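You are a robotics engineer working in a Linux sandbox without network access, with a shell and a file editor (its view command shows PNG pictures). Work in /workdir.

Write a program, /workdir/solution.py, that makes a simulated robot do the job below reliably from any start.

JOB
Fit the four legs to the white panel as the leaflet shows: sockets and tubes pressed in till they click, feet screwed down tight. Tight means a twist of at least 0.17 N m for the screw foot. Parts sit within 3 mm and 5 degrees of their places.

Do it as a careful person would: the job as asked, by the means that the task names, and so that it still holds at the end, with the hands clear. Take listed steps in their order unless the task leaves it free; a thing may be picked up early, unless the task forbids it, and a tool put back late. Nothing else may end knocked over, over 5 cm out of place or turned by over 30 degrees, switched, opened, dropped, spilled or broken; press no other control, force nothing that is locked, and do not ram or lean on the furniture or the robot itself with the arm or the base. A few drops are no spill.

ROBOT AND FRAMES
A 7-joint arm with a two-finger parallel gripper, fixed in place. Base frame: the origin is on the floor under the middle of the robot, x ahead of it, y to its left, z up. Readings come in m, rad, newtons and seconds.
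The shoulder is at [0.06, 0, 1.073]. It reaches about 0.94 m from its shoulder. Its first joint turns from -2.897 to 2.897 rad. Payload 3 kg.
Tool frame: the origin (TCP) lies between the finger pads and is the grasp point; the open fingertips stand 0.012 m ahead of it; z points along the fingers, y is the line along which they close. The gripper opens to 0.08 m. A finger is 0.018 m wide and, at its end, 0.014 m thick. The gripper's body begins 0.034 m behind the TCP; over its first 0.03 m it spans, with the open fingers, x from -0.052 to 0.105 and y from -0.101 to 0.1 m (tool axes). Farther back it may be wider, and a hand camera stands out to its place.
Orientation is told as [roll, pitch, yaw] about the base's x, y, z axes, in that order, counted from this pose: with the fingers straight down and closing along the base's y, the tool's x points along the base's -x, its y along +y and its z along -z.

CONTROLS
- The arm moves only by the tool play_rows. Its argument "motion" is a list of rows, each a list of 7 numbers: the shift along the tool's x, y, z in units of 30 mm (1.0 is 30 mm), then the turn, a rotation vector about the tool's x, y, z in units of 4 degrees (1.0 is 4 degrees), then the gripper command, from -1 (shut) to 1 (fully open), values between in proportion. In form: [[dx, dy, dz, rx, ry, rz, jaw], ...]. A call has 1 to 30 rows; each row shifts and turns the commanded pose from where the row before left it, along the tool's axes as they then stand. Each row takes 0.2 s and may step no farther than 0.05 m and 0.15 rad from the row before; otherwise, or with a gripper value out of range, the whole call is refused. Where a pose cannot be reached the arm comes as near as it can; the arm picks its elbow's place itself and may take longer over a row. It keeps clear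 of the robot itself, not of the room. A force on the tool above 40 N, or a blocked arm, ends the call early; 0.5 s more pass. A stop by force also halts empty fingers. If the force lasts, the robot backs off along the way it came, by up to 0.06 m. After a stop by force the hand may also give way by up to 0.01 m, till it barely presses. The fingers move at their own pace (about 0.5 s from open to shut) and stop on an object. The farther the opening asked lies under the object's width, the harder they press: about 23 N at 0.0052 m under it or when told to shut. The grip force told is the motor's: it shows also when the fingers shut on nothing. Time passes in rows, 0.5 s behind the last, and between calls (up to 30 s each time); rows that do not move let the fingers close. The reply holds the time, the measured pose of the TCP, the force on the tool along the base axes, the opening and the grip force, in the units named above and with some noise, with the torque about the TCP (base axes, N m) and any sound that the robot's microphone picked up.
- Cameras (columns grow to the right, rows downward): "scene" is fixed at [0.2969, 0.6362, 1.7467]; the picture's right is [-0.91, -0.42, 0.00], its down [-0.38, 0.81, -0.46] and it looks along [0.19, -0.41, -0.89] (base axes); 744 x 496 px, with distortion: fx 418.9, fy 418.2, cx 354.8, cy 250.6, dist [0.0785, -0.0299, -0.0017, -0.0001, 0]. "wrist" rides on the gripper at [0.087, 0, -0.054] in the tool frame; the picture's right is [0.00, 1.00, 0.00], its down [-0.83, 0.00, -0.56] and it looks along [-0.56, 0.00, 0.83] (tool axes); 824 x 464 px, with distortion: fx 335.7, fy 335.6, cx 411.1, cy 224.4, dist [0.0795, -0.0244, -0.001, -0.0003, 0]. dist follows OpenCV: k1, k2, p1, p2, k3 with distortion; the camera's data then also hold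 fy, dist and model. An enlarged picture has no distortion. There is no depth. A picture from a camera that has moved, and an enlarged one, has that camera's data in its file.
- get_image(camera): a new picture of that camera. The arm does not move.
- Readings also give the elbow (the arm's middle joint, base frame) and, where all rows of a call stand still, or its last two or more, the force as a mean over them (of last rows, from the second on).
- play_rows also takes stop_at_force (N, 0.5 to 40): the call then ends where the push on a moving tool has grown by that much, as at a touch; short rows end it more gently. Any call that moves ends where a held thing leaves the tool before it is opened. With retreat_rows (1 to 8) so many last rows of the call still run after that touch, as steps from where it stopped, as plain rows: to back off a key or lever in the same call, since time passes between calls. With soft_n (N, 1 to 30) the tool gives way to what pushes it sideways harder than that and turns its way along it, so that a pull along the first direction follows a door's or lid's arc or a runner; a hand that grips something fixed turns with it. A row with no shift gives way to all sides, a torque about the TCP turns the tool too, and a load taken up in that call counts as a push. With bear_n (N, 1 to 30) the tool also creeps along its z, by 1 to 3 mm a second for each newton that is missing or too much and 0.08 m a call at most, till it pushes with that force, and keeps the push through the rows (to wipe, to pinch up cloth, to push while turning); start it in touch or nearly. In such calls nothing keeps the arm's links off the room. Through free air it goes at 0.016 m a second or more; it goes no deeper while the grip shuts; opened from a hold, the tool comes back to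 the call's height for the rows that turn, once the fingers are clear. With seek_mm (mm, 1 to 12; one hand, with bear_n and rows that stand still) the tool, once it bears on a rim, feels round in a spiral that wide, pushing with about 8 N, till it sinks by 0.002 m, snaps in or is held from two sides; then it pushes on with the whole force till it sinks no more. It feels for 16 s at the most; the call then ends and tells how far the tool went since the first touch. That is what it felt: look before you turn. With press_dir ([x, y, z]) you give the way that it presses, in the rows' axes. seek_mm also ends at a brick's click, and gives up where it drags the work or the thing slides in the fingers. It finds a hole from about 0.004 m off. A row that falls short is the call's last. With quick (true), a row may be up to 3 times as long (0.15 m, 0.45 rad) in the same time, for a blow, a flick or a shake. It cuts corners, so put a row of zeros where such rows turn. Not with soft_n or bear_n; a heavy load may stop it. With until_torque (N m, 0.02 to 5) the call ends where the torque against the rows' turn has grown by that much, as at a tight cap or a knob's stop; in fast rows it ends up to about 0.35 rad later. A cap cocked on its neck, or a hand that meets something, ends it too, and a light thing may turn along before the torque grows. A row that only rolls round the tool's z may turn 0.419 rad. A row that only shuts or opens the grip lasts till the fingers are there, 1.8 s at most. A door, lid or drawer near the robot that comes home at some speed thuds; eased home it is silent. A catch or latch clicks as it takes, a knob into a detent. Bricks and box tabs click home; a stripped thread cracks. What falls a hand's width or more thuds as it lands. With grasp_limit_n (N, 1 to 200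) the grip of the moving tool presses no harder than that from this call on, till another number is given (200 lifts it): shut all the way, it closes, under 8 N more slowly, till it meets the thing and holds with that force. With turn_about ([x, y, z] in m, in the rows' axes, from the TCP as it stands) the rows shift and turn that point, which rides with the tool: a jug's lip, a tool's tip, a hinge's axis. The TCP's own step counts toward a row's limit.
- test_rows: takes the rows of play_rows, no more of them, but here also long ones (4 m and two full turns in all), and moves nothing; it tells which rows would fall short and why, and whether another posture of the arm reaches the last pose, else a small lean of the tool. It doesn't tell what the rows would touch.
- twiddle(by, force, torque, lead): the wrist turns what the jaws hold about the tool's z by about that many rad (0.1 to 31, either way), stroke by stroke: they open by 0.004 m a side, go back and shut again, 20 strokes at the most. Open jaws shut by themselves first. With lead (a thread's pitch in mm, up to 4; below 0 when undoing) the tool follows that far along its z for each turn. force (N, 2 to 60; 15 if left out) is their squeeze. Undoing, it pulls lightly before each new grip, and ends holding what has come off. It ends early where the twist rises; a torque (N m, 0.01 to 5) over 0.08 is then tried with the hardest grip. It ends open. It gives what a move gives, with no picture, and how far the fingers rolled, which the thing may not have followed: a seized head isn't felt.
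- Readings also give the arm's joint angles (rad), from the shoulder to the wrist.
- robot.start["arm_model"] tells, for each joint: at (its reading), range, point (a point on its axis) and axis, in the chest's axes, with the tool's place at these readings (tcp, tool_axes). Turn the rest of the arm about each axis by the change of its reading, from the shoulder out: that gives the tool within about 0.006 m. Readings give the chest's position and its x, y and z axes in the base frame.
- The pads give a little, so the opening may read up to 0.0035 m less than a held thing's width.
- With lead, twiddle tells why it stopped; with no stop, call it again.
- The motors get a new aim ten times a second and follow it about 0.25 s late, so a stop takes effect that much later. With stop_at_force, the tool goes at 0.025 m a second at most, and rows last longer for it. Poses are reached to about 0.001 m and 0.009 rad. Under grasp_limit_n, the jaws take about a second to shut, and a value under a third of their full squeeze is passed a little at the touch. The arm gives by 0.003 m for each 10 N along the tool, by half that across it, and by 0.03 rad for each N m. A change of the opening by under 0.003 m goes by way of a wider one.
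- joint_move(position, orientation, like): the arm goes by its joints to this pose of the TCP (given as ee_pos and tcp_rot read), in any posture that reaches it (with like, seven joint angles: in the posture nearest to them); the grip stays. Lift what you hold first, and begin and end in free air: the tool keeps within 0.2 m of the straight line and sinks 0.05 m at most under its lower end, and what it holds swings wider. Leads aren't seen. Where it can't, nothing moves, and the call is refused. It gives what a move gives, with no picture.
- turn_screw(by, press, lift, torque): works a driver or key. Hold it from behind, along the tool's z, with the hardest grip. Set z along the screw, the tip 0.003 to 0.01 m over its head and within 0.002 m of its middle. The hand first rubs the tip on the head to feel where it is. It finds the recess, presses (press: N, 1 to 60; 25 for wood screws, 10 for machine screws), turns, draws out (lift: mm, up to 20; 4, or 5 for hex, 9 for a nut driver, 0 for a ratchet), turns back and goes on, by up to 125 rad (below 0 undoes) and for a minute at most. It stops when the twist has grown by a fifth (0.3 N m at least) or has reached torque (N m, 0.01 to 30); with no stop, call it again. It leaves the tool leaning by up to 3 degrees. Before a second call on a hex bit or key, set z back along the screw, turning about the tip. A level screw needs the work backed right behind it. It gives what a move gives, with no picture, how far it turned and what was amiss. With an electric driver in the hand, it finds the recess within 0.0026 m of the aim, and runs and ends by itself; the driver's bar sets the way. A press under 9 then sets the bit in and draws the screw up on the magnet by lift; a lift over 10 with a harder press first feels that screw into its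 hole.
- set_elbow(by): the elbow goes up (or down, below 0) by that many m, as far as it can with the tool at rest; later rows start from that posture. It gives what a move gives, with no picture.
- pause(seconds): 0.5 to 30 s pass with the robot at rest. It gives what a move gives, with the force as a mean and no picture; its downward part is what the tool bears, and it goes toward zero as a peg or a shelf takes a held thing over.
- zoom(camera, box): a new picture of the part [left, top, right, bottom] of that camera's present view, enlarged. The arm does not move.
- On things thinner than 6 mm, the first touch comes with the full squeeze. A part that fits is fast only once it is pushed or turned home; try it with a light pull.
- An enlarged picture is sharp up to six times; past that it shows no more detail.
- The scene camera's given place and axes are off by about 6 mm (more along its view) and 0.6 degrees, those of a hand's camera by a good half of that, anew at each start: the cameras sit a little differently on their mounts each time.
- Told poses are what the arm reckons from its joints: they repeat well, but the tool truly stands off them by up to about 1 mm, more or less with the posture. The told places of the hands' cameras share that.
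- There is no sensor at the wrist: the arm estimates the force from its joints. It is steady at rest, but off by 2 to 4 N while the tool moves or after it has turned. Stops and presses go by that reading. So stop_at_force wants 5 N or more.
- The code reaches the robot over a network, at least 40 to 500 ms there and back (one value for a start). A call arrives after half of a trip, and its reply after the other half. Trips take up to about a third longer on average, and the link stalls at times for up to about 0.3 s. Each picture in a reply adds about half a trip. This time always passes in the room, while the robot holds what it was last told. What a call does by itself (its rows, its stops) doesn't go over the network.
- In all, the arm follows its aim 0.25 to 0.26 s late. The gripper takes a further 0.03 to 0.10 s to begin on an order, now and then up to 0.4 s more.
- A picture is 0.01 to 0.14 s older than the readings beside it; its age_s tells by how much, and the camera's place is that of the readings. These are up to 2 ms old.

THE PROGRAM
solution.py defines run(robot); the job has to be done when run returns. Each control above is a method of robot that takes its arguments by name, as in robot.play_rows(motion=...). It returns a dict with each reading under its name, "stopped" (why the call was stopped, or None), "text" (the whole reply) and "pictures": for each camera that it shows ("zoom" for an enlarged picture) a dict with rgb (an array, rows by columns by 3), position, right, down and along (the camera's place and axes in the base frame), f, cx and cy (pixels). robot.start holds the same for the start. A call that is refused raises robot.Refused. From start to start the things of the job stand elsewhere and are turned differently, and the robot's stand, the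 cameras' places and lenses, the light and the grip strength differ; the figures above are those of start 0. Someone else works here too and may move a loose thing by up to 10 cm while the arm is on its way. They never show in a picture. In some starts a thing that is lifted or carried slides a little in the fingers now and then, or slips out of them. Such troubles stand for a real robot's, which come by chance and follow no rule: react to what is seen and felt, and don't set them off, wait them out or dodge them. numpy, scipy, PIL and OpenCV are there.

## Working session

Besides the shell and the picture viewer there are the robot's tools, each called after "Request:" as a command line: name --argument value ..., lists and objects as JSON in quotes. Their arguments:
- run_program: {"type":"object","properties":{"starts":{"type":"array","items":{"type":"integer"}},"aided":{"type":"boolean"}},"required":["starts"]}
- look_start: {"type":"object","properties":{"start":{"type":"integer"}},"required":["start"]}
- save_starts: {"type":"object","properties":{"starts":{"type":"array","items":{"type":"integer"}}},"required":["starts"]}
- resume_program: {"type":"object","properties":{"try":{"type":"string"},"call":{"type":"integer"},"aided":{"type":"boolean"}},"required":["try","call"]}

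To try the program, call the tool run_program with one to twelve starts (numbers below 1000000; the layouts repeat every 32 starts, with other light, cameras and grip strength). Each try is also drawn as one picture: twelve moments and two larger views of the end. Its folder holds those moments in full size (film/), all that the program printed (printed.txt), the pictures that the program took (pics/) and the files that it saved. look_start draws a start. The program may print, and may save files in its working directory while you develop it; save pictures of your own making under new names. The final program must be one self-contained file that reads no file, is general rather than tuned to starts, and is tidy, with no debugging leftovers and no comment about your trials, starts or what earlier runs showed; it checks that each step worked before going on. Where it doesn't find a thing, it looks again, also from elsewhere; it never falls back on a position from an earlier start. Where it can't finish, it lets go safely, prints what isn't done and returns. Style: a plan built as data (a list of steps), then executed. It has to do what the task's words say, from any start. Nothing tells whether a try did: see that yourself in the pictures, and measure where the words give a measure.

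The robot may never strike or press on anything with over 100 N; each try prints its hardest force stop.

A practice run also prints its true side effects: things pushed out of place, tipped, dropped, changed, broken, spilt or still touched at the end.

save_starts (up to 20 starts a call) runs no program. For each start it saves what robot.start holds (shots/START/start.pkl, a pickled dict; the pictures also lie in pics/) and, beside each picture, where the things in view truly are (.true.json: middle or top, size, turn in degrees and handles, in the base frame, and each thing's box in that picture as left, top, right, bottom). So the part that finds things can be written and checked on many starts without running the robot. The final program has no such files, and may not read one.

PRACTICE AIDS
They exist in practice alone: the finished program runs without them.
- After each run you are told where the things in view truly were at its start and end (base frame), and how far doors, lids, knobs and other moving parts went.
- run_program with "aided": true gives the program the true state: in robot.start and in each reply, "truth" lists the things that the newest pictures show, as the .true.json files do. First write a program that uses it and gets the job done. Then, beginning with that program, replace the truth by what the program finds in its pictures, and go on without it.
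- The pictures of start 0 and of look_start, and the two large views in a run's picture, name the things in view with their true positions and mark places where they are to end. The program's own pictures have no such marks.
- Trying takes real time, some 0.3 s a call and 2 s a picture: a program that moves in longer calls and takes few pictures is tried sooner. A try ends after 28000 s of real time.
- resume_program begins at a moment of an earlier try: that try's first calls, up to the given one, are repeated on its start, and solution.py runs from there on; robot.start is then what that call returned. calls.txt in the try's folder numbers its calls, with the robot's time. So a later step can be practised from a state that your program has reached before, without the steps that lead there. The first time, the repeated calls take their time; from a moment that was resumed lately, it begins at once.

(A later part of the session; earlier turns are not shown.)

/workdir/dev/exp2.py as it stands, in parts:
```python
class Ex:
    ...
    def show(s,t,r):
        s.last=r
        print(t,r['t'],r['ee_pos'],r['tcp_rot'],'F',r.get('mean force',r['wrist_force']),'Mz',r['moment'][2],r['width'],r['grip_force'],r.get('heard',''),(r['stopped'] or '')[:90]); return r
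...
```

Request:
run_program --starts '[37,44,48,51,59,43,39,41,45,55,63,52]' --aided true

```text
start 37: the program ran to its end; ended at 1001 s after 534 calls; force stops 0; side effects: none; picture: runs/076_start37/film.png
truly, at the start (base frame, m): leg socket middle [0.589, 0.463, 0.758], turned 177.0 degrees; leg tube middle [0.878, -0.112, 0.784], turned -17.0 degrees; screw foot middle [0.646, -0.169, 0.756], turned 150.0 degrees; leg socket middle [0.516, 0.187, 0.758], turned -178.0 degrees; leg tube middle [0.791, -0.3, 0.784], turned 115.0 degrees; screw foot middle [0.542, -0.262, 0.756], turned -30.0 degrees; leg socket middle [0.652, 0.382, 0.758], turned -5.0 degrees; leg tube middle [0.898, -0.184, 0.784], turned 176.0 degrees; screw foot middle [0.541, -0.408, 0.756], turned 35.0 degrees; leg socket middle [0.605, 0.549, 0.758], turned 92.0 degrees; leg tube middle [0.896, -0.273, 0.784], turned 20.0 degrees; screw foot middle [0.667, -0.279, 0.756], turned 87.0 degrees
truly, at the end (base frame, m): leg socket middle [0.616, -0.028, 0.766], turned 90.0 degrees; leg tube middle [0.616, 0.228, 0.807], turned -47.0 degrees; screw foot middle [0.646, -0.169, 0.756], turned 150.0 degrees; leg socket middle [0.616, 0.228, 0.766], turned -180.0 degrees; leg tube middle [0.776, 0.228, 0.807], turned 63.0 degrees; screw foot middle [0.542, -0.262, 0.756], turned -30.0 degrees; leg socket middle [0.776, -0.028, 0.766], turned 90.0 degrees; leg tube middle [0.776, -0.028, 0.807], turned 26.0 degrees; screw foot middle [0.541, -0.408, 0.756], turned 35.0 degrees; leg socket middle [0.776, 0.228, 0.766], turned -90.0 degrees; leg tube middle [0.686, 0.399, 0.784], turned -23.0 degrees; screw foot middle [0.667, -0.279, 0.756], turned 87.0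 degrees; bottom panel middle [0.696, 0.1, 0.749], turned -90.0 degrees

start 44: the program ran to its end; ended at 1279 s after 631 calls; force stops 0; side effects: none; picture: runs/076_start44/film.png
truly, at the start (base frame, m): leg socket middle [0.365, 0.066, 0.758], turned -100.0 degrees; leg tube middle [0.355, -0.022, 0.784], turned -49.0 degrees; screw foot middle [0.435, -0.174, 0.756], turned -5.0 degrees; leg socket middle [0.435, 0.442, 0.758], turned -54.0 degrees; leg tube middle [0.569, -0.163, 0.784], turned 140.0 degrees; screw foot middle [0.579, -0.413, 0.756], turned -63.0 degrees; leg socket middle [0.359, 0.196, 0.758], turned -85.0 degrees; leg tube middle [0.807, -0.149, 0.784], turned 95.0 degrees; screw foot middle [0.524, -0.27, 0.756], turned 103.0 degrees; leg socket middle [0.533, 0.585, 0.758], turned 46.0 degrees; leg tube middle [0.439, -0.312, 0.784], turned 3.0 degrees; screw foot middle [0.719, -0.185, 0.756], turned 122.0 degrees; bottom panel middle [0.546, 0.1, 0.749], turned -90.0 degrees
truly, at the end (base frame, m): leg socket middle [0.467, 0.228, 0.766], turned 179.0 degrees; leg tube middle [0.466, -0.028, 0.807], turned -5.0 degrees; screw foot middle [0.466, -0.028, 0.851], turned 69.0 degrees; leg socket middle [0.466, -0.028, 0.766], turned 89.0 degrees; leg tube middle [0.627, 0.228, 0.807], turned 88.0 degrees; screw foot middle [0.467, 0.228, 0.851], turned -63.0 degrees; leg socket middle [0.627, 0.228, 0.766], turned -91.0 degrees; leg tube middle [0.467, 0.228, 0.807], turned 65.0 degrees; screw foot middle [0.626, -0.028, 0.851], turned -114.0 degrees; leg socket middle [0.626, -0.028, 0.766], turned 89.0 degrees; leg tube middle [0.626, -0.028, 0.807], turned 160.0 degrees; screw foot middle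 [0.627, 0.228, 0.851], turned 69.0 degrees; bottom panel middle [0.546, 0.1, 0.749], turned -90.0 degrees

start 48: the program ran to its end; ended at 1441 s after 761 calls; force stops 0; side effects: none; picture: runs/076_start48/film.png
truly, at the start (base frame, m): leg socket middle [0.706, 0.481, 0.758], turned -172.0 degrees; leg tube middle [0.451, -0.029, 0.784], turned -139.0 degrees; screw foot middle [0.526, -0.269, 0.756], turned -16.0 degrees; leg socket middle [0.549, 0.432, 0.758], turned -69.0 degrees; leg tube middle [0.653, -0.422, 0.784], turned -99.0 degrees; screw foot middle [0.831, -0.364, 0.756], turned 129.0 degrees; leg socket middle [0.52, 0.266, 0.758], turned 42.0 degrees; leg tube middle [0.708, -0.293, 0.784], turned 129.0 degrees; screw foot middle [0.622, -0.286, 0.756], turned 2.0 degrees; leg socket middle [0.718, 0.249, 0.758], turned -18.0 degrees; leg tube middle [0.801, -0.487, 0.784], turned 68.0 degrees; screw foot middle [0.525, -0.486, 0.756], turned -51.0 degrees
truly, at the end (base frame, m): leg socket middle [0.566, 0.128, 0.766], turned 179.0 degrees; leg tube middle [0.726, -0.128, 0.807], turned -26.0 degrees; screw foot middle [0.726, -0.128, 0.851], turned 124.0 degrees; leg socket middle [0.726, -0.128, 0.766], turned 0.0 degrees; leg tube middle [0.726, 0.128, 0.807], turned -167.0 degrees; screw foot middle [0.566, -0.128, 0.851], turned -61.0 degrees; leg socket middle [0.726, 0.128, 0.766], turned -91.0 degrees; leg tube middle [0.566, 0.128, 0.807], turned 113.0 degrees; screw foot middle [0.566, 0.128, 0.851], turned -13.0 degrees; leg socket middle [0.566, -0.128, 0.766], turned -91.0 degrees; leg tube middle [0.566, -0.128, 0.807], turned -123.0 degrees; screw foot middle [0.726, 0.128, 0.851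], turned -98.0 degrees; bottom panel middle [0.646, 0.0, 0.749], turned -90.0 degrees

start 51: the program ran to its end; ended at 1173 s after 633 calls; force stops 0; side effects: none; picture: runs/076_start51/film.png
truly, at the start (base frame, m): leg socket middle [0.473, 0.494, 0.758], turned 10.0 degrees; leg tube middle [0.573, -0.058, 0.784], turned -138.0 degrees; screw foot middle [0.527, -0.154, 0.756], turned -134.0 degrees; leg socket middle [0.374, 0.483, 0.758], turned 102.0 degrees; leg tube middle [0.382, -0.079, 0.784], turned 1.0 degrees; screw foot middle [0.344, -0.208, 0.756], turned 7.0 degrees; leg socket middle [0.556, 0.595, 0.758], turned 32.0 degrees; leg tube middle [0.61, -0.148, 0.784], turned 38.0 degrees; screw foot middle [0.443, -0.16, 0.756], turned 57.0 degrees; leg socket middle [0.559, 0.468, 0.758], turned -31.0 degrees; leg tube middle [0.419, -0.297, 0.784], turned -139.0 degrees; screw foot middle [0.545, -0.322, 0.756], turned 141.0 degrees
truly, at the end (base frame, m): leg socket middle [0.416, 0.072, 0.766], turned -1.0 degrees; leg tube middle [0.416, 0.328, 0.807], turned 175.0 degrees; screw foot middle [0.416, 0.328, 0.851], turned -167.0 degrees; leg socket middle [0.416, 0.328, 0.766], turned 89.0 degrees; leg tube middle [0.416, 0.072, 0.807], turned 60.0 degrees; screw foot middle [0.416, 0.072, 0.851], turned 80.0 degrees; leg socket middle [0.576, 0.072, 0.766], turned 179.0 degrees; leg tube middle [0.576, 0.328, 0.807], turned -22.0 degrees; screw foot middle [0.576, 0.072, 0.851], turned -161.0 degrees; leg socket middle [0.576, 0.328, 0.766], turned 179.0 degrees; leg tube middle [0.576, 0.072, 0.807], turned 17.0 degrees; screw foot middle [0.576, 0.328, 0.851], turned 102.0 degrees; bottom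 panel middle [0.496, 0.2, 0.749], turned -90.0 degrees

start 59: the program ran to its end; ended at 1303 s after 651 calls; force stops 0; side effects: none; picture: runs/076_start59/film.png
truly, at the start (base frame, m): leg socket middle [0.433, 0.416, 0.758], turned -34.0 degrees; leg tube middle [0.621, -0.283, 0.784], turned 68.0 degrees; screw foot middle [0.419, -0.102, 0.756], turned -19.0 degrees; leg socket middle [0.528, 0.349, 0.758], turned -72.0 degrees; leg tube middle [0.869, -0.378, 0.784], turned 83.0 degrees; screw foot middle [0.531, -0.337, 0.756], turned 99.0 degrees; leg socket middle [0.459, 0.257, 0.758], turned -106.0 degrees; leg tube middle [0.847, -0.233, 0.784], turned -148.0 degrees; screw foot middle [0.441, -0.31, 0.756], turned -55.0 degrees; leg socket middle [0.656, 0.257, 0.758], turned -59.0 degrees; leg tube middle [0.73, -0.396, 0.784], turned 30.0 degrees; screw foot middle [0.427, -0.393, 0.756], turned 152.0 degrees
truly, at the end (base frame, m): leg socket middle [0.676, -0.128, 0.766], turned -1.0 degrees; leg tube middle [0.516, 0.128, 0.807], turned 52.0 degrees; screw foot middle [0.516, -0.128, 0.851], turned 26.0 degrees; leg socket middle [0.516, -0.128, 0.766], turned -91.0 degrees; leg tube middle [0.516, -0.128, 0.807], turned 66.0 degrees; screw foot middle [0.676, 0.128, 0.851], turned 38.0 degrees; leg socket middle [0.516, 0.128, 0.766], turned 179.0 degrees; leg tube middle [0.676, -0.128, 0.807], turned -21.0 degrees; screw foot middle [0.676, -0.128, 0.851], turned 100.0 degrees; leg socket middle [0.676, 0.128, 0.766], turned 179.0 degrees; leg tube middle [0.676, 0.128, 0.807], turned -30.0 degrees; screw foot middle [0.516, 0.128, 0.851], turned 150.0 degrees; bottom panel middle [0.596, 0.0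, 0.749], turned -90.0 degrees

start 43: the program ran to its end; ended at 1011 s after 545 calls; force stops 0; side effects: plinth foot1 is still touched; picture: runs/076_start43/film.png
truly, at the start (base frame, m): leg socket middle [0.479, 0.466, 0.758], turned 30.0 degrees; leg tube middle [0.41, -0.3, 0.784], turned -109.0 degrees; screw foot middle [0.429, -0.208, 0.756], turned 68.0 degrees; leg socket middle [0.517, 0.332, 0.758], turned 81.0 degrees; leg tube middle [0.663, -0.38, 0.784], turned 1.0 degrees; screw foot middle [0.832, -0.326, 0.756], turned 100.0 degrees; leg socket middle [0.416, 0.079, 0.758], turned 109.0 degrees; leg tube middle [0.828, -0.253, 0.784], turned -93.0 degrees; screw foot middle [0.518, -0.233, 0.756], turned -152.0 degrees; leg socket middle [0.726, 0.361, 0.758], turned 84.0 degrees; leg tube middle [0.741, -0.24, 0.784], turned -59.0 degrees; screw foot middle [0.535, -0.379, 0.756], turned -167.0 degrees; bottom panel middle [0.596, 0.05, 0.749], turned -90.0 degrees
truly, at the end (base frame, m): leg socket middle [0.676, -0.078, 0.766], turned 90.0 degrees; leg tube middle [0.516, 0.178, 0.807], turned -108.0 degrees; screw foot middle [0.676, -0.078, 0.86], turned -134.0 degrees; leg socket middle [0.676, 0.178, 0.766], turned 0.0 degrees; screw foot middle [0.773, -0.314, 0.796], turned 45.0 degrees; leg tube middle [0.676, -0.078, 0.807], turned 33.0 degrees; screw foot middle [0.516, 0.178, 0.86], turned -163.0 degrees; leg tube middle [0.676, 0.178, 0.807], turned -111.0 degrees; screw foot middle [0.676, 0.178, 0.86], turned 171.0 degrees; tape roll middle [0.961, -0.45, 0.764], turned -65.0 degrees; leaflet middle [0.892, 0.055, 0.873], turned -81.0 degrees; bottom panel middle [0.596, 0.05, 0.749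], turned -90.0 degrees

start 39: the program ran to its end; ended at 1077 s after 563 calls; force stops 0; side effects: none; picture: runs/076_start39/film.png
truly, at the start (base frame, m): leg socket middle [0.645, 0.476, 0.758], turned 77.0 degrees; leg tube middle [0.789, -0.09, 0.784], turned 30.0 degrees; screw foot middle [0.419, -0.214, 0.756], turned 107.0 degrees; leg socket middle [0.398, 0.434, 0.758], turned -153.0 degrees; leg tube middle [0.792, -0.232, 0.784], turned 159.0 degrees; screw foot middle [0.589, -0.086, 0.756], turned 50.0 degrees; leg socket middle [0.362, 0.249, 0.758], turned 119.0 degrees; leg tube middle [0.575, -0.203, 0.784], turned 105.0 degrees; screw foot middle [0.496, -0.113, 0.756], turned 131.0 degrees; leg socket middle [0.483, 0.494, 0.758], turned -172.0 degrees; leg tube middle [0.672, -0.185, 0.784], turned -125.0 degrees; screw foot middle [0.536, -0.359, 0.756], turned 65.0 degrees; bottom panel middle [0.546, 0.15, 0.749], turned -90.0 degrees
truly, at the end (base frame, m): leg socket middle [0.465, 0.022, 0.766], turned -1.0 degrees; leg tube middle [0.465, 0.022, 0.807], turned 73.0 degrees; screw foot middle [0.465, 0.022, 0.851], turned -180.0 degrees; leg socket middle [0.625, 0.022, 0.766], turned -91.0 degrees; leg tube middle [0.466, 0.278, 0.807], turned 127.0 degrees; screw foot middle [0.466, 0.278, 0.851], turned 79.0 degrees; leg socket middle [0.466, 0.278, 0.766], turned 89.0 degrees; leg tube middle [0.625, 0.022, 0.807], turned -128.0 degrees; screw foot middle [0.625, 0.022, 0.851], turned -86.0 degrees; leg socket middle [0.626, 0.278, 0.766], turned -1.0 degrees; leg tube middle [0.626, 0.278, 0.807], turned -179.0 degrees; screw foot middle [0.626, 0.278, 0.851], turned 26.0 degrees; bottom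 panel middle [0.546, 0.15, 0.749], turned -90.0 degrees

start 41: the program ran to its end; ended at 1246 s after 753 calls; force stops 0; side effects: plinth tube0 on the floor; picture: runs/076_start41/film.png
truly, at the start (base frame, m): leg socket middle [0.677, 0.359, 0.758], turned 172.0 degrees; leg tube middle [0.42, -0.001, 0.784], turned -66.0 degrees; screw foot middle [0.554, -0.416, 0.756], turned 92.0 degrees; leg socket middle [0.557, 0.357, 0.758], turned 175.0 degrees; leg tube middle [0.875, -0.236, 0.784], turned 11.0 degrees; screw foot middle [0.497, -0.233, 0.756], turned -82.0 degrees; leg socket middle [0.648, 0.443, 0.758], turned 22.0 degrees; leg tube middle [0.646, -0.164, 0.784], turned -95.0 degrees; screw foot middle [0.425, -0.22, 0.756], turned -167.0 degrees; leg socket middle [0.692, 0.567, 0.758], turned 0.0 degrees; leg tube middle [0.829, -0.109, 0.784], turned 51.0 degrees; screw foot middle [0.569, -0.194, 0.756], turned 82.0 degrees
truly, at the end (base frame, m): leg socket middle [0.676, 0.228, 0.766], turned -180.0 degrees; screw foot middle [0.554, -0.416, 0.756], turned 92.0 degrees; leg socket middle [0.676, -0.028, 0.766], turned 180.0 degrees; leg tube middle [0.676, -0.028, 0.807], turned 139.0 degrees; screw foot middle [0.497, -0.233, 0.756], turned -82.0 degrees; leg socket middle [0.516, -0.028, 0.766], turned 0.0 degrees; leg tube middle [0.676, 0.228, 0.807], turned -146.0 degrees; screw foot middle [0.425, -0.22, 0.756], turned -167.0 degrees; leg socket middle [0.516, 0.228, 0.766], turned -90.0 degrees; leg tube middle [0.516, 0.228, 0.807], turned 5.0 degrees; screw foot middle [0.569, -0.194, 0.756], turned 82.0 degrees; bottom panel middle [0.596, 0.1, 0.749], turned -90.0 degrees; leaflet middle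 [0.92, 0.171, 0.873], turned -95.0 degrees

start 45: the program ran to its end; ended at 1161 s after 658 calls; force stops 0; side effects: none; picture: runs/076_start45/film.png
truly, at the start (base frame, m): leg socket middle [0.474, 0.334, 0.758], turned -25.0 degrees; leg tube middle [0.412, -0.012, 0.784], turned 59.0 degrees; screw foot middle [0.42, -0.202, 0.756], turned 2.0 degrees; leg socket middle [0.677, 0.401, 0.758], turned 19.0 degrees; leg tube middle [0.695, -0.306, 0.784], turned -92.0 degrees; screw foot middle [0.508, -0.228, 0.756], turned 152.0 degrees; leg socket middle [0.613, 0.295, 0.758], turned -100.0 degrees; leg tube middle [0.702, -0.218, 0.784], turned -155.0 degrees; screw foot middle [0.882, -0.185, 0.756], turned -175.0 degrees; leg socket middle [0.56, 0.51, 0.758], turned 149.0 degrees; leg tube middle [0.587, -0.245, 0.784], turned -142.0 degrees; screw foot middle [0.554, -0.345, 0.756], turned 100.0 degrees; bottom panel middle [0.596, 0.05, 0.749], turned -90.0 degrees
truly, at the end (base frame, m): leg socket middle [0.516, 0.178, 0.766], turned -91.0 degrees; leg tube middle [0.515, -0.078, 0.807], turned 103.0 degrees; screw foot middle [0.675, -0.079, 0.851], turned 113.0 degrees; leg socket middle [0.515, -0.078, 0.766], turned -1.0 degrees; leg tube middle [0.516, 0.178, 0.807], turned -108.0 degrees; screw foot middle [0.516, 0.178, 0.851], turned 137.0 degrees; leg socket middle [0.676, 0.177, 0.766], turned -1.0 degrees; leg tube middle [0.676, 0.177, 0.807], turned 152.0 degrees; screw foot middle [0.515, -0.078, 0.851], turned -57.0 degrees; leg socket middle [0.675, -0.079, 0.766], turned 179.0 degrees; leg tube middle [0.675, -0.079, 0.807], turned 0.0 degrees; screw foot middle [0.676, 0.177, 0.851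], turned 62.0 degrees; bottom panel middle [0.596, 0.05, 0.749], turned -90.0 degrees

start 55: the program ran to its end; ended at 1197 s after 685 calls; force stops 0; side effects: none; picture: runs/076_start55/film.png
truly, at the start (base frame, m): leg socket middle [0.523, 0.441, 0.758], turned 165.0 degrees; leg tube middle [0.571, -0.295, 0.784], turned -13.0 degrees; screw foot middle [0.536, -0.381, 0.756], turned 111.0 degrees; leg socket middle [0.642, 0.615, 0.758], turned -152.0 degrees; leg tube middle [0.727, -0.292, 0.784], turned -118.0 degrees; screw foot middle [0.735, -0.114, 0.756], turned -5.0 degrees; leg socket middle [0.64, 0.409, 0.758], turned -105.0 degrees; leg tube middle [0.868, -0.112, 0.784], turned -80.0 degrees; screw foot middle [0.554, -0.164, 0.756], turned 94.0 degrees; leg socket middle [0.504, 0.604, 0.758], turned 134.0 degrees; leg tube middle [0.454, -0.112, 0.784], turned 22.0 degrees; screw foot middle [0.538, -0.082, 0.756], turned -115.0 degrees
truly, at the end (base frame, m): leg socket middle [0.515, 0.022, 0.766], turned 89.0 degrees; leg tube middle [0.676, 0.277, 0.807], turned -53.0 degrees; screw foot middle [0.676, 0.277, 0.851], turned 87.0 degrees; leg socket middle [0.516, 0.278, 0.766], turned 179.0 degrees; leg tube middle [0.516, 0.278, 0.807], turned -134.0 degrees; screw foot middle [0.516, 0.278, 0.851], turned -51.0 degrees; leg socket middle [0.676, 0.277, 0.766], turned -1.0 degrees; leg tube middle [0.515, 0.022, 0.807], turned 2.0 degrees; screw foot middle [0.675, 0.021, 0.851], turned -124.0 degrees; leg socket middle [0.675, 0.021, 0.766], turned 179.0 degrees; leg tube middle [0.675, 0.021, 0.807], turned 148.0 degrees; screw foot middle [0.515, 0.022, 0.851], turned -161.0 degrees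; bottom panel middle [0.596, 0.149, 0.749], turned -90.0 degrees

start 63: the program ran to its end; ended at 1640 s after 908 calls; force stops 0; side effects: none; picture: runs/076_start63/film.png
truly, at the start (base frame, m): leg socket middle [0.426, 0.377, 0.758], turned 83.0 degrees; leg tube middle [0.374, 0.018, 0.784], turned 45.0 degrees; screw foot middle [0.352, -0.065, 0.756], turned -100.0 degrees; leg socket middle [0.463, 0.567, 0.758], turned -23.0 degrees; leg tube middle [0.658, -0.242, 0.784], turned 170.0 degrees; screw foot middle [0.526, -0.257, 0.756], turned 58.0 degrees; leg socket middle [0.36, 0.199, 0.758], turned -117.0 degrees; leg tube middle [0.73, -0.267, 0.784], turned 87.0 degrees; screw foot middle [0.465, -0.389, 0.756], turned -20.0 degrees; leg socket middle [0.577, 0.422, 0.758], turned 144.0 degrees; leg tube middle [0.623, -0.378, 0.784], turned 156.0 degrees; screw foot middle [0.737, -0.12, 0.756], turned 8.0 degrees; bottom panel middle [0.546, 0.1, 0.749], turned -90.0 degrees
truly, at the end (base frame, m): leg socket middle [0.627, 0.227, 0.766], turned 179.0 degrees; leg tube middle [0.465, -0.028, 0.807], turned 89.0 degrees; screw foot middle [0.465, -0.028, 0.851], turned -57.0 degrees; leg socket middle [0.625, -0.029, 0.766], turned -1.0 degrees; leg tube middle [0.625, -0.029, 0.807], turned -63.0 degrees; screw foot middle [0.625, -0.029, 0.851], turned -161.0 degrees; leg socket middle [0.467, 0.228, 0.766], turned 179.0 degrees; leg tube middle [0.467, 0.228, 0.807], turned 60.0 degrees; screw foot middle [0.627, 0.227, 0.851], turned -44.0 degrees; leg socket middle [0.465, -0.028, 0.766], turned 89.0 degrees; leg tube middle [0.627, 0.227, 0.807], turned 118.0 degrees; screw foot middle [0.467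, 0.228, 0.851], turned -28.0 degrees; bottom panel middle [0.546, 0.1, 0.749], turned -90.0 degrees

start 52: the program ran to its end; ended at 1084 s after 610 calls; force stops 0; side effects: none; picture: runs/076_start52/film.png
truly, at the start (base frame, m): leg socket middle [0.656, 0.472, 0.758], turned 125.0 degrees; leg tube middle [0.891, -0.157, 0.784], turned -86.0 degrees; screw foot middle [0.442, -0.051, 0.756], turned 122.0 degrees; leg socket middle [0.64, 0.607, 0.758], turned -48.0 degrees; leg tube middle [0.588, -0.2, 0.784], turned -104.0 degrees; screw foot middle [0.736, -0.047, 0.756], turned 152.0 degrees; leg socket middle [0.528, 0.458, 0.758], turned 117.0 degrees; leg tube middle [0.739, -0.265, 0.784], turned 21.0 degrees; screw foot middle [0.606, -0.072, 0.756], turned -123.0 degrees; leg socket middle [0.434, 0.514, 0.758], turned -50.0 degrees; leg tube middle [0.688, -0.191, 0.784], turned -28.0 degrees; screw foot middle [0.388, 0.153, 0.756], turned -128.0 degrees; bottom panel middle [0.596, 0.2, 0.749], turned -90.0 degrees
truly, at the end (base frame, m): leg socket middle [0.676, 0.071, 0.766], turned 179.0 degrees; leg tube middle [0.516, 0.072, 0.807], turned -5.0 degrees; screw foot middle [0.516, 0.072, 0.851], turned 137.0 degrees; leg socket middle [0.516, 0.328, 0.766], turned -91.0 degrees; leg tube middle [0.516, 0.328, 0.807], turned -136.0 degrees; screw foot middle [0.516, 0.328, 0.851], turned 44.0 degrees; leg socket middle [0.676, 0.327, 0.766], turned -91.0 degrees; leg tube middle [0.676, 0.071, 0.807], turned 148.0 degrees; screw foot middle [0.676, 0.327, 0.851], turned 168.0 degrees; leg socket middle [0.516, 0.072, 0.766], turned -91.0 degrees; leg tube middle [0.676, 0.327, 0.807], turned -81.0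 degrees; screw foot middle [0.676, 0.071, 0.851], turned -46.0 degrees; bottom panel middle [0.596, 0.2, 0.749], turned -90.0 degrees
```

```bash
cd /workdir; cat > tmp/sum.sh <<'E'
for d in /workdir/runs/$1_start*; do echo "-- $(basename $d) pops=$(grep SOUNDS $d/printed.txt | grep -o pop | wc -l) other=$(grep SOUNDS $d/printed.txt | sed -E 's/.*SOUNDS//; s/ (snap|pop)//g') corners=$(grep -c " corner " $d/printed.txt) setdown=$(grep -c " set down " $d/printed.txt) inspect=$(grep -c " inspect " $d/printed.txt) slid=$(grep -c " slid" $d/printed.txt)"; grep -E "^[a-zNA]" $d/printed.txt | sed -E 's/the commanded pose now.*//' | cut -c1-150 | uniq -c; done
E
cat > tmp/show.sh <<'E'
# show.sh run_start from to
sed -E 's/the commanded pose now.*//; s/np.float64//g' /workdir/runs/$1/printed.txt | grep -v "^ *$" | awk -v a=$2 -v b=$3 '{if ($1+0>0) t=$1+0; if (t>=a && t<=b) print}' | grep -vE "${4:-TRUTH|stock}" | cut -c1-${5:-190}
E
bash tmp/sum.sh 076
```

```text
-- 076_start37 pops=0 other= corners=0 setdown=2 inspect=17 slid=0
      2 press in tube 3: the parts are no longer where they were
      4 press in tube 3: no tube was found within reach
      1 Not done: press in tube 3; put on foot 1; put on foot 4; put on foot 2; put on foot 3; screw down foot 3; screw down foot 2; screw down foot 1; screw 
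-- 076_start39 pops=4 other= corners=4 setdown=0 inspect=0 slid=1
      1 All four legs are fitted.
-- 076_start41 pops=0 other= thud thud corners=0 setdown=3 inspect=25 slid=4
      1 press in socket 3: the parts are no longer where they were
      4 press in socket 3: the socket did not go in
      1 press in socket 1: the socket slipped out of the fingers
      1 press in tube 2: the tube slipped out of the fingers
      6 press in tube 3: no tube was found within reach
      1 Not done: press in tube 3; put on foot 1; put on foot 4; put on foot 2; put on foot 3; screw down foot 3; screw down foot 2; screw down foot 1; screw 
-- 076_start43 pops=0 other= corners=0 setdown=2 inspect=8 slid=0
      1 press in tube 1: the tube slipped out of the fingers
      1 press in tube 2: the tube slipped out of the fingers
      1 press in tube 3: the tube slipped out of the fingers
      1 put on foot 3: the foot slipped out of the fingers
      5 put on foot 3: there is no room to put the foot down
      6 let go: there is no room to put the foot down
      1 Not done: put on foot 3; screw down foot 3; screw down foot 2; screw down foot 1; screw down foot 4; check the legs
-- 076_start44 pops=5 other= corners=5 setdown=0 inspect=0 slid=0
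      1 press in socket 3: the socket did not go in
      1 All four legs are fitted.
-- 076_start45 pops=4 other= corners=4 setdown=1 inspect=2 slid=0
      1 press in socket 3: the parts are no longer where they were
      1 All four legs are fitted.
-- 076_start48 pops=4 other= corners=4 setdown=2 inspect=4 slid=3
      1 press in socket 3: the socket slipped out of the fingers
      1 put on foot 2: the foot slipped out of the fingers
      1 All four legs are fitted.
-- 076_start51 pops=4 other= corners=4 setdown=0 inspect=2 slid=0
      2 press in socket 1: the socket slipped out of the fingers
      1 All four legs are fitted.
-- 076_start52 pops=4 other= corners=4 setdown=0 inspect=1 slid=0
      1 press in socket 3: the socket slipped out of the fingers
      1 All four legs are fitted.
-- 076_start55 pops=4 other= corners=4 setdown=1 inspect=1 slid=0
      1 All four legs are fitted.
-- 076_start59 pops=4 other= corners=4 setdown=1 inspect=2 slid=0
      1 press in socket 4: the parts are no longer where they were
      1 All four legs are fitted.
-- 076_start63 pops=6 other= corners=6 setdown=0 inspect=4 slid=2
      1 press in socket 3: the socket slipped out of the fingers
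      1 press in socket 1: the parts are no longer where they were
      2 press in tube 4: the tube slipped out of the fingers
      1 All four legs are fitted.
```

```bash
cd /workdir && grep -n "tube 3" runs/076_start37/printed.txt | head -3; bash tmp/show.sh 076_start37 380 620 TRUTH 250 | head -50; echo; bash tmp/show.sh 076_start43 800 1100 "TRUTH|stock|==" 250 | head -24
```

```text
80:409.9 == press in tube 3
84:press in tube 3: the parts are no longer where they were
86:421.6 == press in tube 3
385.2   socket [-0.3786 -0.2216] 0.9925
385.2   in hand [-2.3 0.5 87. ] [-2.2 0.5 1. ] [-0. 0. -2.8] 0.9174
388.2   over [ 0.2 0.2 34.6] yaw 1.962 [-0.001 0.002 0. ]
392.2   in [-0.3 0.9 10.1] left 0.005061 6
408.4   press 3 [-0.5 -0.1 -1.5] [-0.3 1.4 3.4] 1
409.9 == press in tube 3
409.9 pick tube [ 0.896 -0.274 0.74 ] tilt 0 yaw -0.2618 lean [ 0.58 -0.155 0. ] cost 1.557 stretch 0.7008
418.2   seen [-0.93 0.087 0. ] 0.9397
421.6   seen [0.677 0.011 0. ] 0.3913
press in tube 3: the parts are no longer where they were
421.6 == press in tube 3
450.8 stock [0.97 0.208 0.74 ] 100 [('f', 0.54, -0.408, 0.72, 1), ('f', 0.541, -0.262, 0.72, 1), ('f', 0.666, -0.279, 0.68, 1), ('f', 0.645, -0.17, 0.65, 1), ('t', 0.895, -0.274, 0.37, 1)]
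450.8 pick tube [ 0.895 -0.274 0.74 ] tilt 0 yaw -0.2618 lean [ 0.58 -0.155 0. ] cost 1.552 stretch 0.7006
461.3   seen [-0.934 0.442 0. ] 0.8879
464.8   seen [ 1.4 -0. 0. ] 0.3922
press in tube 3: the parts are no longer where they were
464.8 == press in tube 3
494.0 stock [0.971 0.208 0.74 ] 122 [('f', 0.667, -0.279, 0.69, 1), ('f', 0.54, -0.408, 0.68, 1), ('f', 0.541, -0.262, 0.67, 1), ('f', 0.645, -0.169, 0.61, 1), ('t', 0.895, -0.274, 0.38, 1)]
494.0 pick tube [ 0.895 -0.274 0.74 ] tilt 0 yaw -0.2618 lean [ 0.58 -0.155 0. ] cost 1.552 stretch 0.7006
503.7   seen [-0.492 0.571 0. ] 0.8957
507.3   seen [ 0.59 -0.174 0. ] 0.5106
511.4   width 0.0265
513.0 set down [0.686 0.4 0.829] yaw -1.003 lean 0.599 slant 0.599 cost 0.9533
529.4   touched True [ 0.225 -0.036 0.2 ]
558.4 stock [0.971 0.208 0.74 ] 101 [('f', 0.667, -0.279, 0.72, 1), ('f', 0.542, -0.262, 0.64, 1), ('f', 0.645, -0.169, 0.61, 1), ('f', 0.54, -0.407, 0.61, 1)]
558.4   strays [array([0.60695357, 0.75640302, 0.74 ]), array([0.69604209, 0.7544594 , 0.74 ]), array([0.75812204, 0.75767927, 0.74 ]), array([0.44467324, 0.00186196, 0.74 ])]
586.1   identify [('tube', 86, 0.16), ('tube', 86, 0.15), ('tube', 86, 0.11), ('tube', 86, 0.11), ('tube', 0, 0.08), ('tube', 90, 0.14)]
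586.1   inspect [0.445 0.002 0.74 ] 3 tube [ 0.448 -0. 0.759] 85.94 0.1588
608.5   identify [('tube', 86, 0.18), ('tube', 86, 0.16), ('tube', 86, 0.13), ('tube', 86, 0.12), ('tube', 86, 0.09), ('tube', 91, 0.15)]
608.5   inspect [ 0.616 -0.029 0.763] 3 tube [ 0.617 -0.037 0.777] 85.94 0.181
press in tube 3: no tube was found within reach
608.5 == press in tube 3

804.4   press 3 [ 0.2 0.3 -1.4] [0.6 1. 2.9] 1
806.0 pick foot [ 0.534 -0.378 0.74 ] tilt 0 yaw -0.7854 lean [0. 0. 0.] cost 0.00898 stretch 0.5278
813.7   seen [ 0.327 -0.706 0. ] 0.8019
817.2   seen [ 0.166 -0.158 0. ] 0.8188
821.3   width 0.0481
830.2   socket [0.0306 0.029 ] 0.9753
830.2   in hand [-0.9 -0. 27. ] [-1.071 -0.037 0.213] [-0.001 0. -0.53 ] 0.9655
833.1   over [ -0.5 -0.1 101. ] yaw -1.179 [ 0.001 -0.002 0. ]
835.7   in [ 0.1 -0.3 87.8] left 0.00179 8
838.7 pick foot [ 0.488 -0.265 0.74 ] tilt 0 yaw -0.5236 lean [-0.087 0.05 0. ] cost 0.2025 stretch 0.4462
846.0   seen [ 0.637 -0.278 0. ] 0.86
849.5   seen [ 0.097 -0.031 0. ] 0.8367
853.6   width 0.0481
861.9   socket [-0.1278 0.0101] 0.9595
861.9   in hand [-3.1 -0.3 27. ] [-0.913 -0.288 0.564] [-0.092 -0. 0.926] 0.9029
864.9   over [ 0.1 -0. 100.8] yaw -0.7861 [-0.07 0.07 0. ]
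867.5   in [-0.5 -0. 88. ] left 0.002049 8
870.3 pick foot [ 0.428 -0.207 0.74 ] tilt 0 yaw -0.7854 lean [-0.141 0.141 0. ] cost 0.4218 stretch 0.385
878.0   seen [ 1.2 -0.6 0. ] 0.8144
881.4   seen [ 0.243 -0.304 0. ] 0.7862
885.5   width 0.0479
895.8   socket [0.1925 0.0298] 0.9831
895.8   in hand [-5.8 0.8 26.5] [-0.378 0.756 0.25 ] [ 0.152 -0. -0.759] 0.8687
898.8   over [ 0.2 0.1 100.5] yaw 1.963 [ 0.076 -0.183 0. ]
```

```bash
cd /workdir && bash tmp/show.sh 076_start41 75 720 "TRUTH|stock|==|strays|over|width|holes" 200 | head -110
```

```text
76.2 missing socket [0.677 0.358 0.74 ]
76.2   seen [ 3.2 -0.8 0. ] 0.005814
press in socket 3: the parts are no longer where they were
125.1   identify [('socket', 0, 0.84), ('socket', 0, 0.84), ('socket', 0, 0.48), ('socket', 180, 0.31), ('socket', 107, 0.3), ('socket', 1, 0.87)]
125.1   inspect [0.738 0.367 0.74 ] 3 socket [0.739 0.367 0.758] 8.538e-07 0.8421
125.1 pick socket [0.739 0.367 0.74 ] tilt 1.49e-08 yaw 0.3364 lean [0. 0. 0.] cost 0.01277 stretch 0.6908
133.3   seen [ 0.091 -0.066 0. ] 0.7879
136.3   seen [0.118 0.102 0. ] 0.8674
148.9   in hand [-2.7 -0. 31.2] [-2.9 -0. 2.1] [-0.001 0. 0.391] 0.785
153.9   in [-0.2 0.1 -2.4] left 0.007626 1
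155.3   in [-0.3 0.2 -2.5] left 0.007526 1
157.0   in [-0.1 0.2 -2.5] left 0.007526 1
157.0   slid
157.0   in hand [-0.2 0.8 29.5] [ 2.5 0.8 -1.7] [-1.2 4.1 -5.4] 0.5586
press in socket 3: the socket did not go in
158.7 set down [0.468 0.4 0.77 ] yaw 3.134 lean 0.06971 slant 0.06971 cost 0.4703
169.7   touched True [-0.192 -0.063 0.725]
219.9   identify [('socket', 0, 0.64), ('socket', 0, 0.64), ('socket', 0, 0.62), ('socket', 180, 0.31), ('socket', 107, 0.28), ('socket', 0, 0.64)]
219.9   inspect [0.468 0.399 0.74 ] 3 socket [0.468 0.4 0.758] 0 0.6436
219.9 pick socket [0.648 0.442 0.74 ] tilt 0 yaw 0.383 lean [0. 0. 0.] cost 0.02098 stretch 0.6546
229.2   seen [ 0.277 -0.03 0. ] 0.9549
232.1   seen [0.581 0.075 0. ] 0.8659
244.8   in hand [-2.6 -0.8 31. ] [-2.6 -0.8 2.3] [-0.001 0. -0.269] 0.7757
249.8   in [-0.3 0.3 -2.4] left 0.007564 1
251.1   in [-0.3 0.2 -2.4] left 0.007563 1
252.8   in [-0.1 0.2 -2.4] left 0.007563 1
252.8   slid
252.8   in hand [-0.8 0.9 29.3] [ 1.9 1.8 -1.7] [-3.1 2.4 -3.4] 0.4818
press in socket 3: the socket did not go in
258.0   in hand [-0.3 0.9 29.6] [ 0.427 -0.047 0.312] [0.035 0.041 0.783] 0.6699
262.7   in [ 0.6 -0.6 -1.4] left 0.008612 1
264.3   in [-0.1 -0.8 -2.1] left 0.007926 1
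265.9   in [-0.2 -0.9 -2.4] left 0.007626 1
265.9   in hand [-0.2 0.9 29.5] [ 0.139 0.043 -0.113] [-0.022 -0.025 -0.488] 0.5607
press in socket 3: the socket did not go in
267.6 set down [ 0.706 -0.322 0.771] yaw 2.68 lean 0.04479 slant 0.04479 cost 0.5584
278.9   touched True [ 0.7 -0.1 -1.3]
329.5   identify [('socket', 0, 0.82), ('socket', 0, 0.82), ('socket', 0, 0.81), ('socket', 180, 0.25), ('socket', 54, 0.25), ('socket', 1, 0.83)]
329.5   inspect [ 0.706 -0.322 0.74 ] 3 socket [ 0.707 -0.322 0.758] 8.538e-07 0.8195
329.5 pick socket [ 0.707 -0.322 0.74 ] tilt 1.49e-08 yaw -0.4531 lean [0. 0. 0.] cost 0.0006763 stretch 0.6415
337.8   seen [ 0.251 -0.148 0. ] 0.9167
340.8   seen [-0.198 -0.029 0. ] 0.8883
356.5   in hand [-3. 0. 31.] [-2.7 0. 2.4] [-0. 0. 0.607] 0.7383
361.4   in [-0.2 0. -2.1] left 0.007943 1
362.8   in [-0.2 -0.1 -2.2] left 0.007843 1
364.4   in [ 0. -0.1 -2.3] left 0.007743 1
364.4   slid
364.4   in hand [-0.7 0.2 29.5] [ 2.3 0.2 -1.5] [-0. 4.9 -5.1] 0.5357
press in socket 3: the socket did not go in
369.5   slid
369.5   in hand [-1.4 -1.3 30.1] [-0.7 -1.5 0.6] [ 2.6 -3.4 6.6] 0.7525
374.5   in [-0.7 0.7 -2.9] left 0.007137 1
376.1   in [-0.8 0.8 -3.3] left 0.006732 1
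378.3   in [ -1.1 0.8 -10.1] left -7.62e-05 1
392.2   press 2 [ 0.018 -0.256 -0.5 ] [-1.2 -0.6 2.9] 1
393.6 pick socket [0.468 0.399 0.74 ] tilt 1.49e-08 yaw -0.002122 lean [0. 0. 0.] cost 0.06218 stretch 0.4924
401.6   seen [0.034 0.161 0. ] 0.8561
404.6   seen [0.582 0.053 0. ] 0.895
press in socket 1: the socket slipped out of the fingers
460.9   identify [('socket', 0, 0.75), ('socket', 0, 0.74), ('socket', 0, 0.37), ('socket', 107, 0.28), ('socket', 180, 0.27), ('socket', 0, 0.72)]
460.9   inspect [0.486 0.379 0.74 ] 3 socket [0.486 0.379 0.758] 0 0.7527
460.9 pick socket [0.486 0.379 0.74 ] tilt 0 yaw 0.3445 lean [0. 0. 0.] cost 0.03065 stretch 0.4921
469.6   seen [0.008 0.118 0. ] 0.8647
472.6   seen [-0.105 -0.021 0. ] 0.8177
485.2   in hand [-1.4 -0.4 29.3] [-1.7 -0.4 0.5] [-0.001 0. 0.431] 0.9098
491.5   in [ -1.3 0.1 -10.5] left -0.0005353 3
494.1 pick socket [0.692 0.566 0.74 ] tilt 1.49e-08 yaw 0.5234 lean [0.433 0.25 0. ] cost 1.174 stretch 0.692
502.8   seen [1.06 1.14 0. ] 0.8994
505.8   seen [-0.076 -0.006 0. ] 0.7426
510.6 set down [0.626 0.479 0.772] yaw -0.8677 lean 0.496 slant 0.496 cost 0.391
522.7   touched True [-0.026 0.974 0.399]
571.0   identify [('socket', 0, 0.7), ('socket', 0, 0.66), ('socket', 0, 0.66), ('socket', 180, 0.33), ('socket', 180, 0.3), ('socket', 0, 0.7)]
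571.0   inspect [0.624 0.48 0.74 ] 3 socket [0.625 0.48 0.758] 0 0.698
571.0 pick socket [0.625 0.48 0.74 ] tilt 0 yaw 0.1878 lean [0. 0. 0.] cost 0.04135 stretch 0.6603
580.4   seen [0.371 0.091 0. ] 0.7252
583.4   seen [-0.105 0.18 0. ] 0.9171
592.8   in hand [-0.1 0.1 29.4] [-0.316 0.095 0.443] [0.001 0. 0.449] 0.93
599.0   in [ 0.8 -0.1 -10.5] left -0.0005425 4
601.6 pick tube [ 0.645 -0.165 0.74 ] tilt 0 yaw -0.2618 lean [0. 0. 0.] cost 0.00101 stretch 0.5209
608.0   seen [-0.75 0.178 0. ] 0.5842
611.0   seen [-0.532 0.236 0. ] 0.5548
620.7   socket [-0.4597 -0.5891] 0.9773
620.7   in hand [-2.3 -0.6 87.6] [-2.2 -0.6 1.5] [-0. -0. 4.] 0.8226
627.0   in [ 0.4 -0.7 9.5] left 0.004489 4
639.9   press 2 [ 0.1 0.2 -1.4] [-0. 0.1 2.6] 1
641.3 pick tube [ 0.827 -0.11 0.74 ] tilt 0 yaw 1.11e-16 lean [0. 0. 0.] cost 0.01142 stretch 0.6883
646.8   seen [-0.013 0.368 0. ] 0.6176
649.8   seen [-0.467 -0.21 0. ] 0.5592
659.7   socket [ 0.2002 -0.3574] 0.9748
659.7   in hand [-2.5 -0.3 87.1] [-2.3 -0.3 1.1] [-0. 0. 3.3] 0.916
666.1   in [ 0.4 -0.2 10.2] left 0.005214 5
679.2   press 2 [ 0.1 0.1 -1.6] [-0.9 0.3 2.3] 1
680.6 pick tube [ 0.42 -0.001 0.74 ] tilt 0 yaw 1.11e-16 lean [-0.1 0. 0. ] cost 0.2003 stretch 0.2943
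685.8   seen [-0.832 0.435 0. ] 0.7473
688.8   seen [0.407 0.059 0. ] 0.688
press in tube 2: the tube slipped out of the fingers
```

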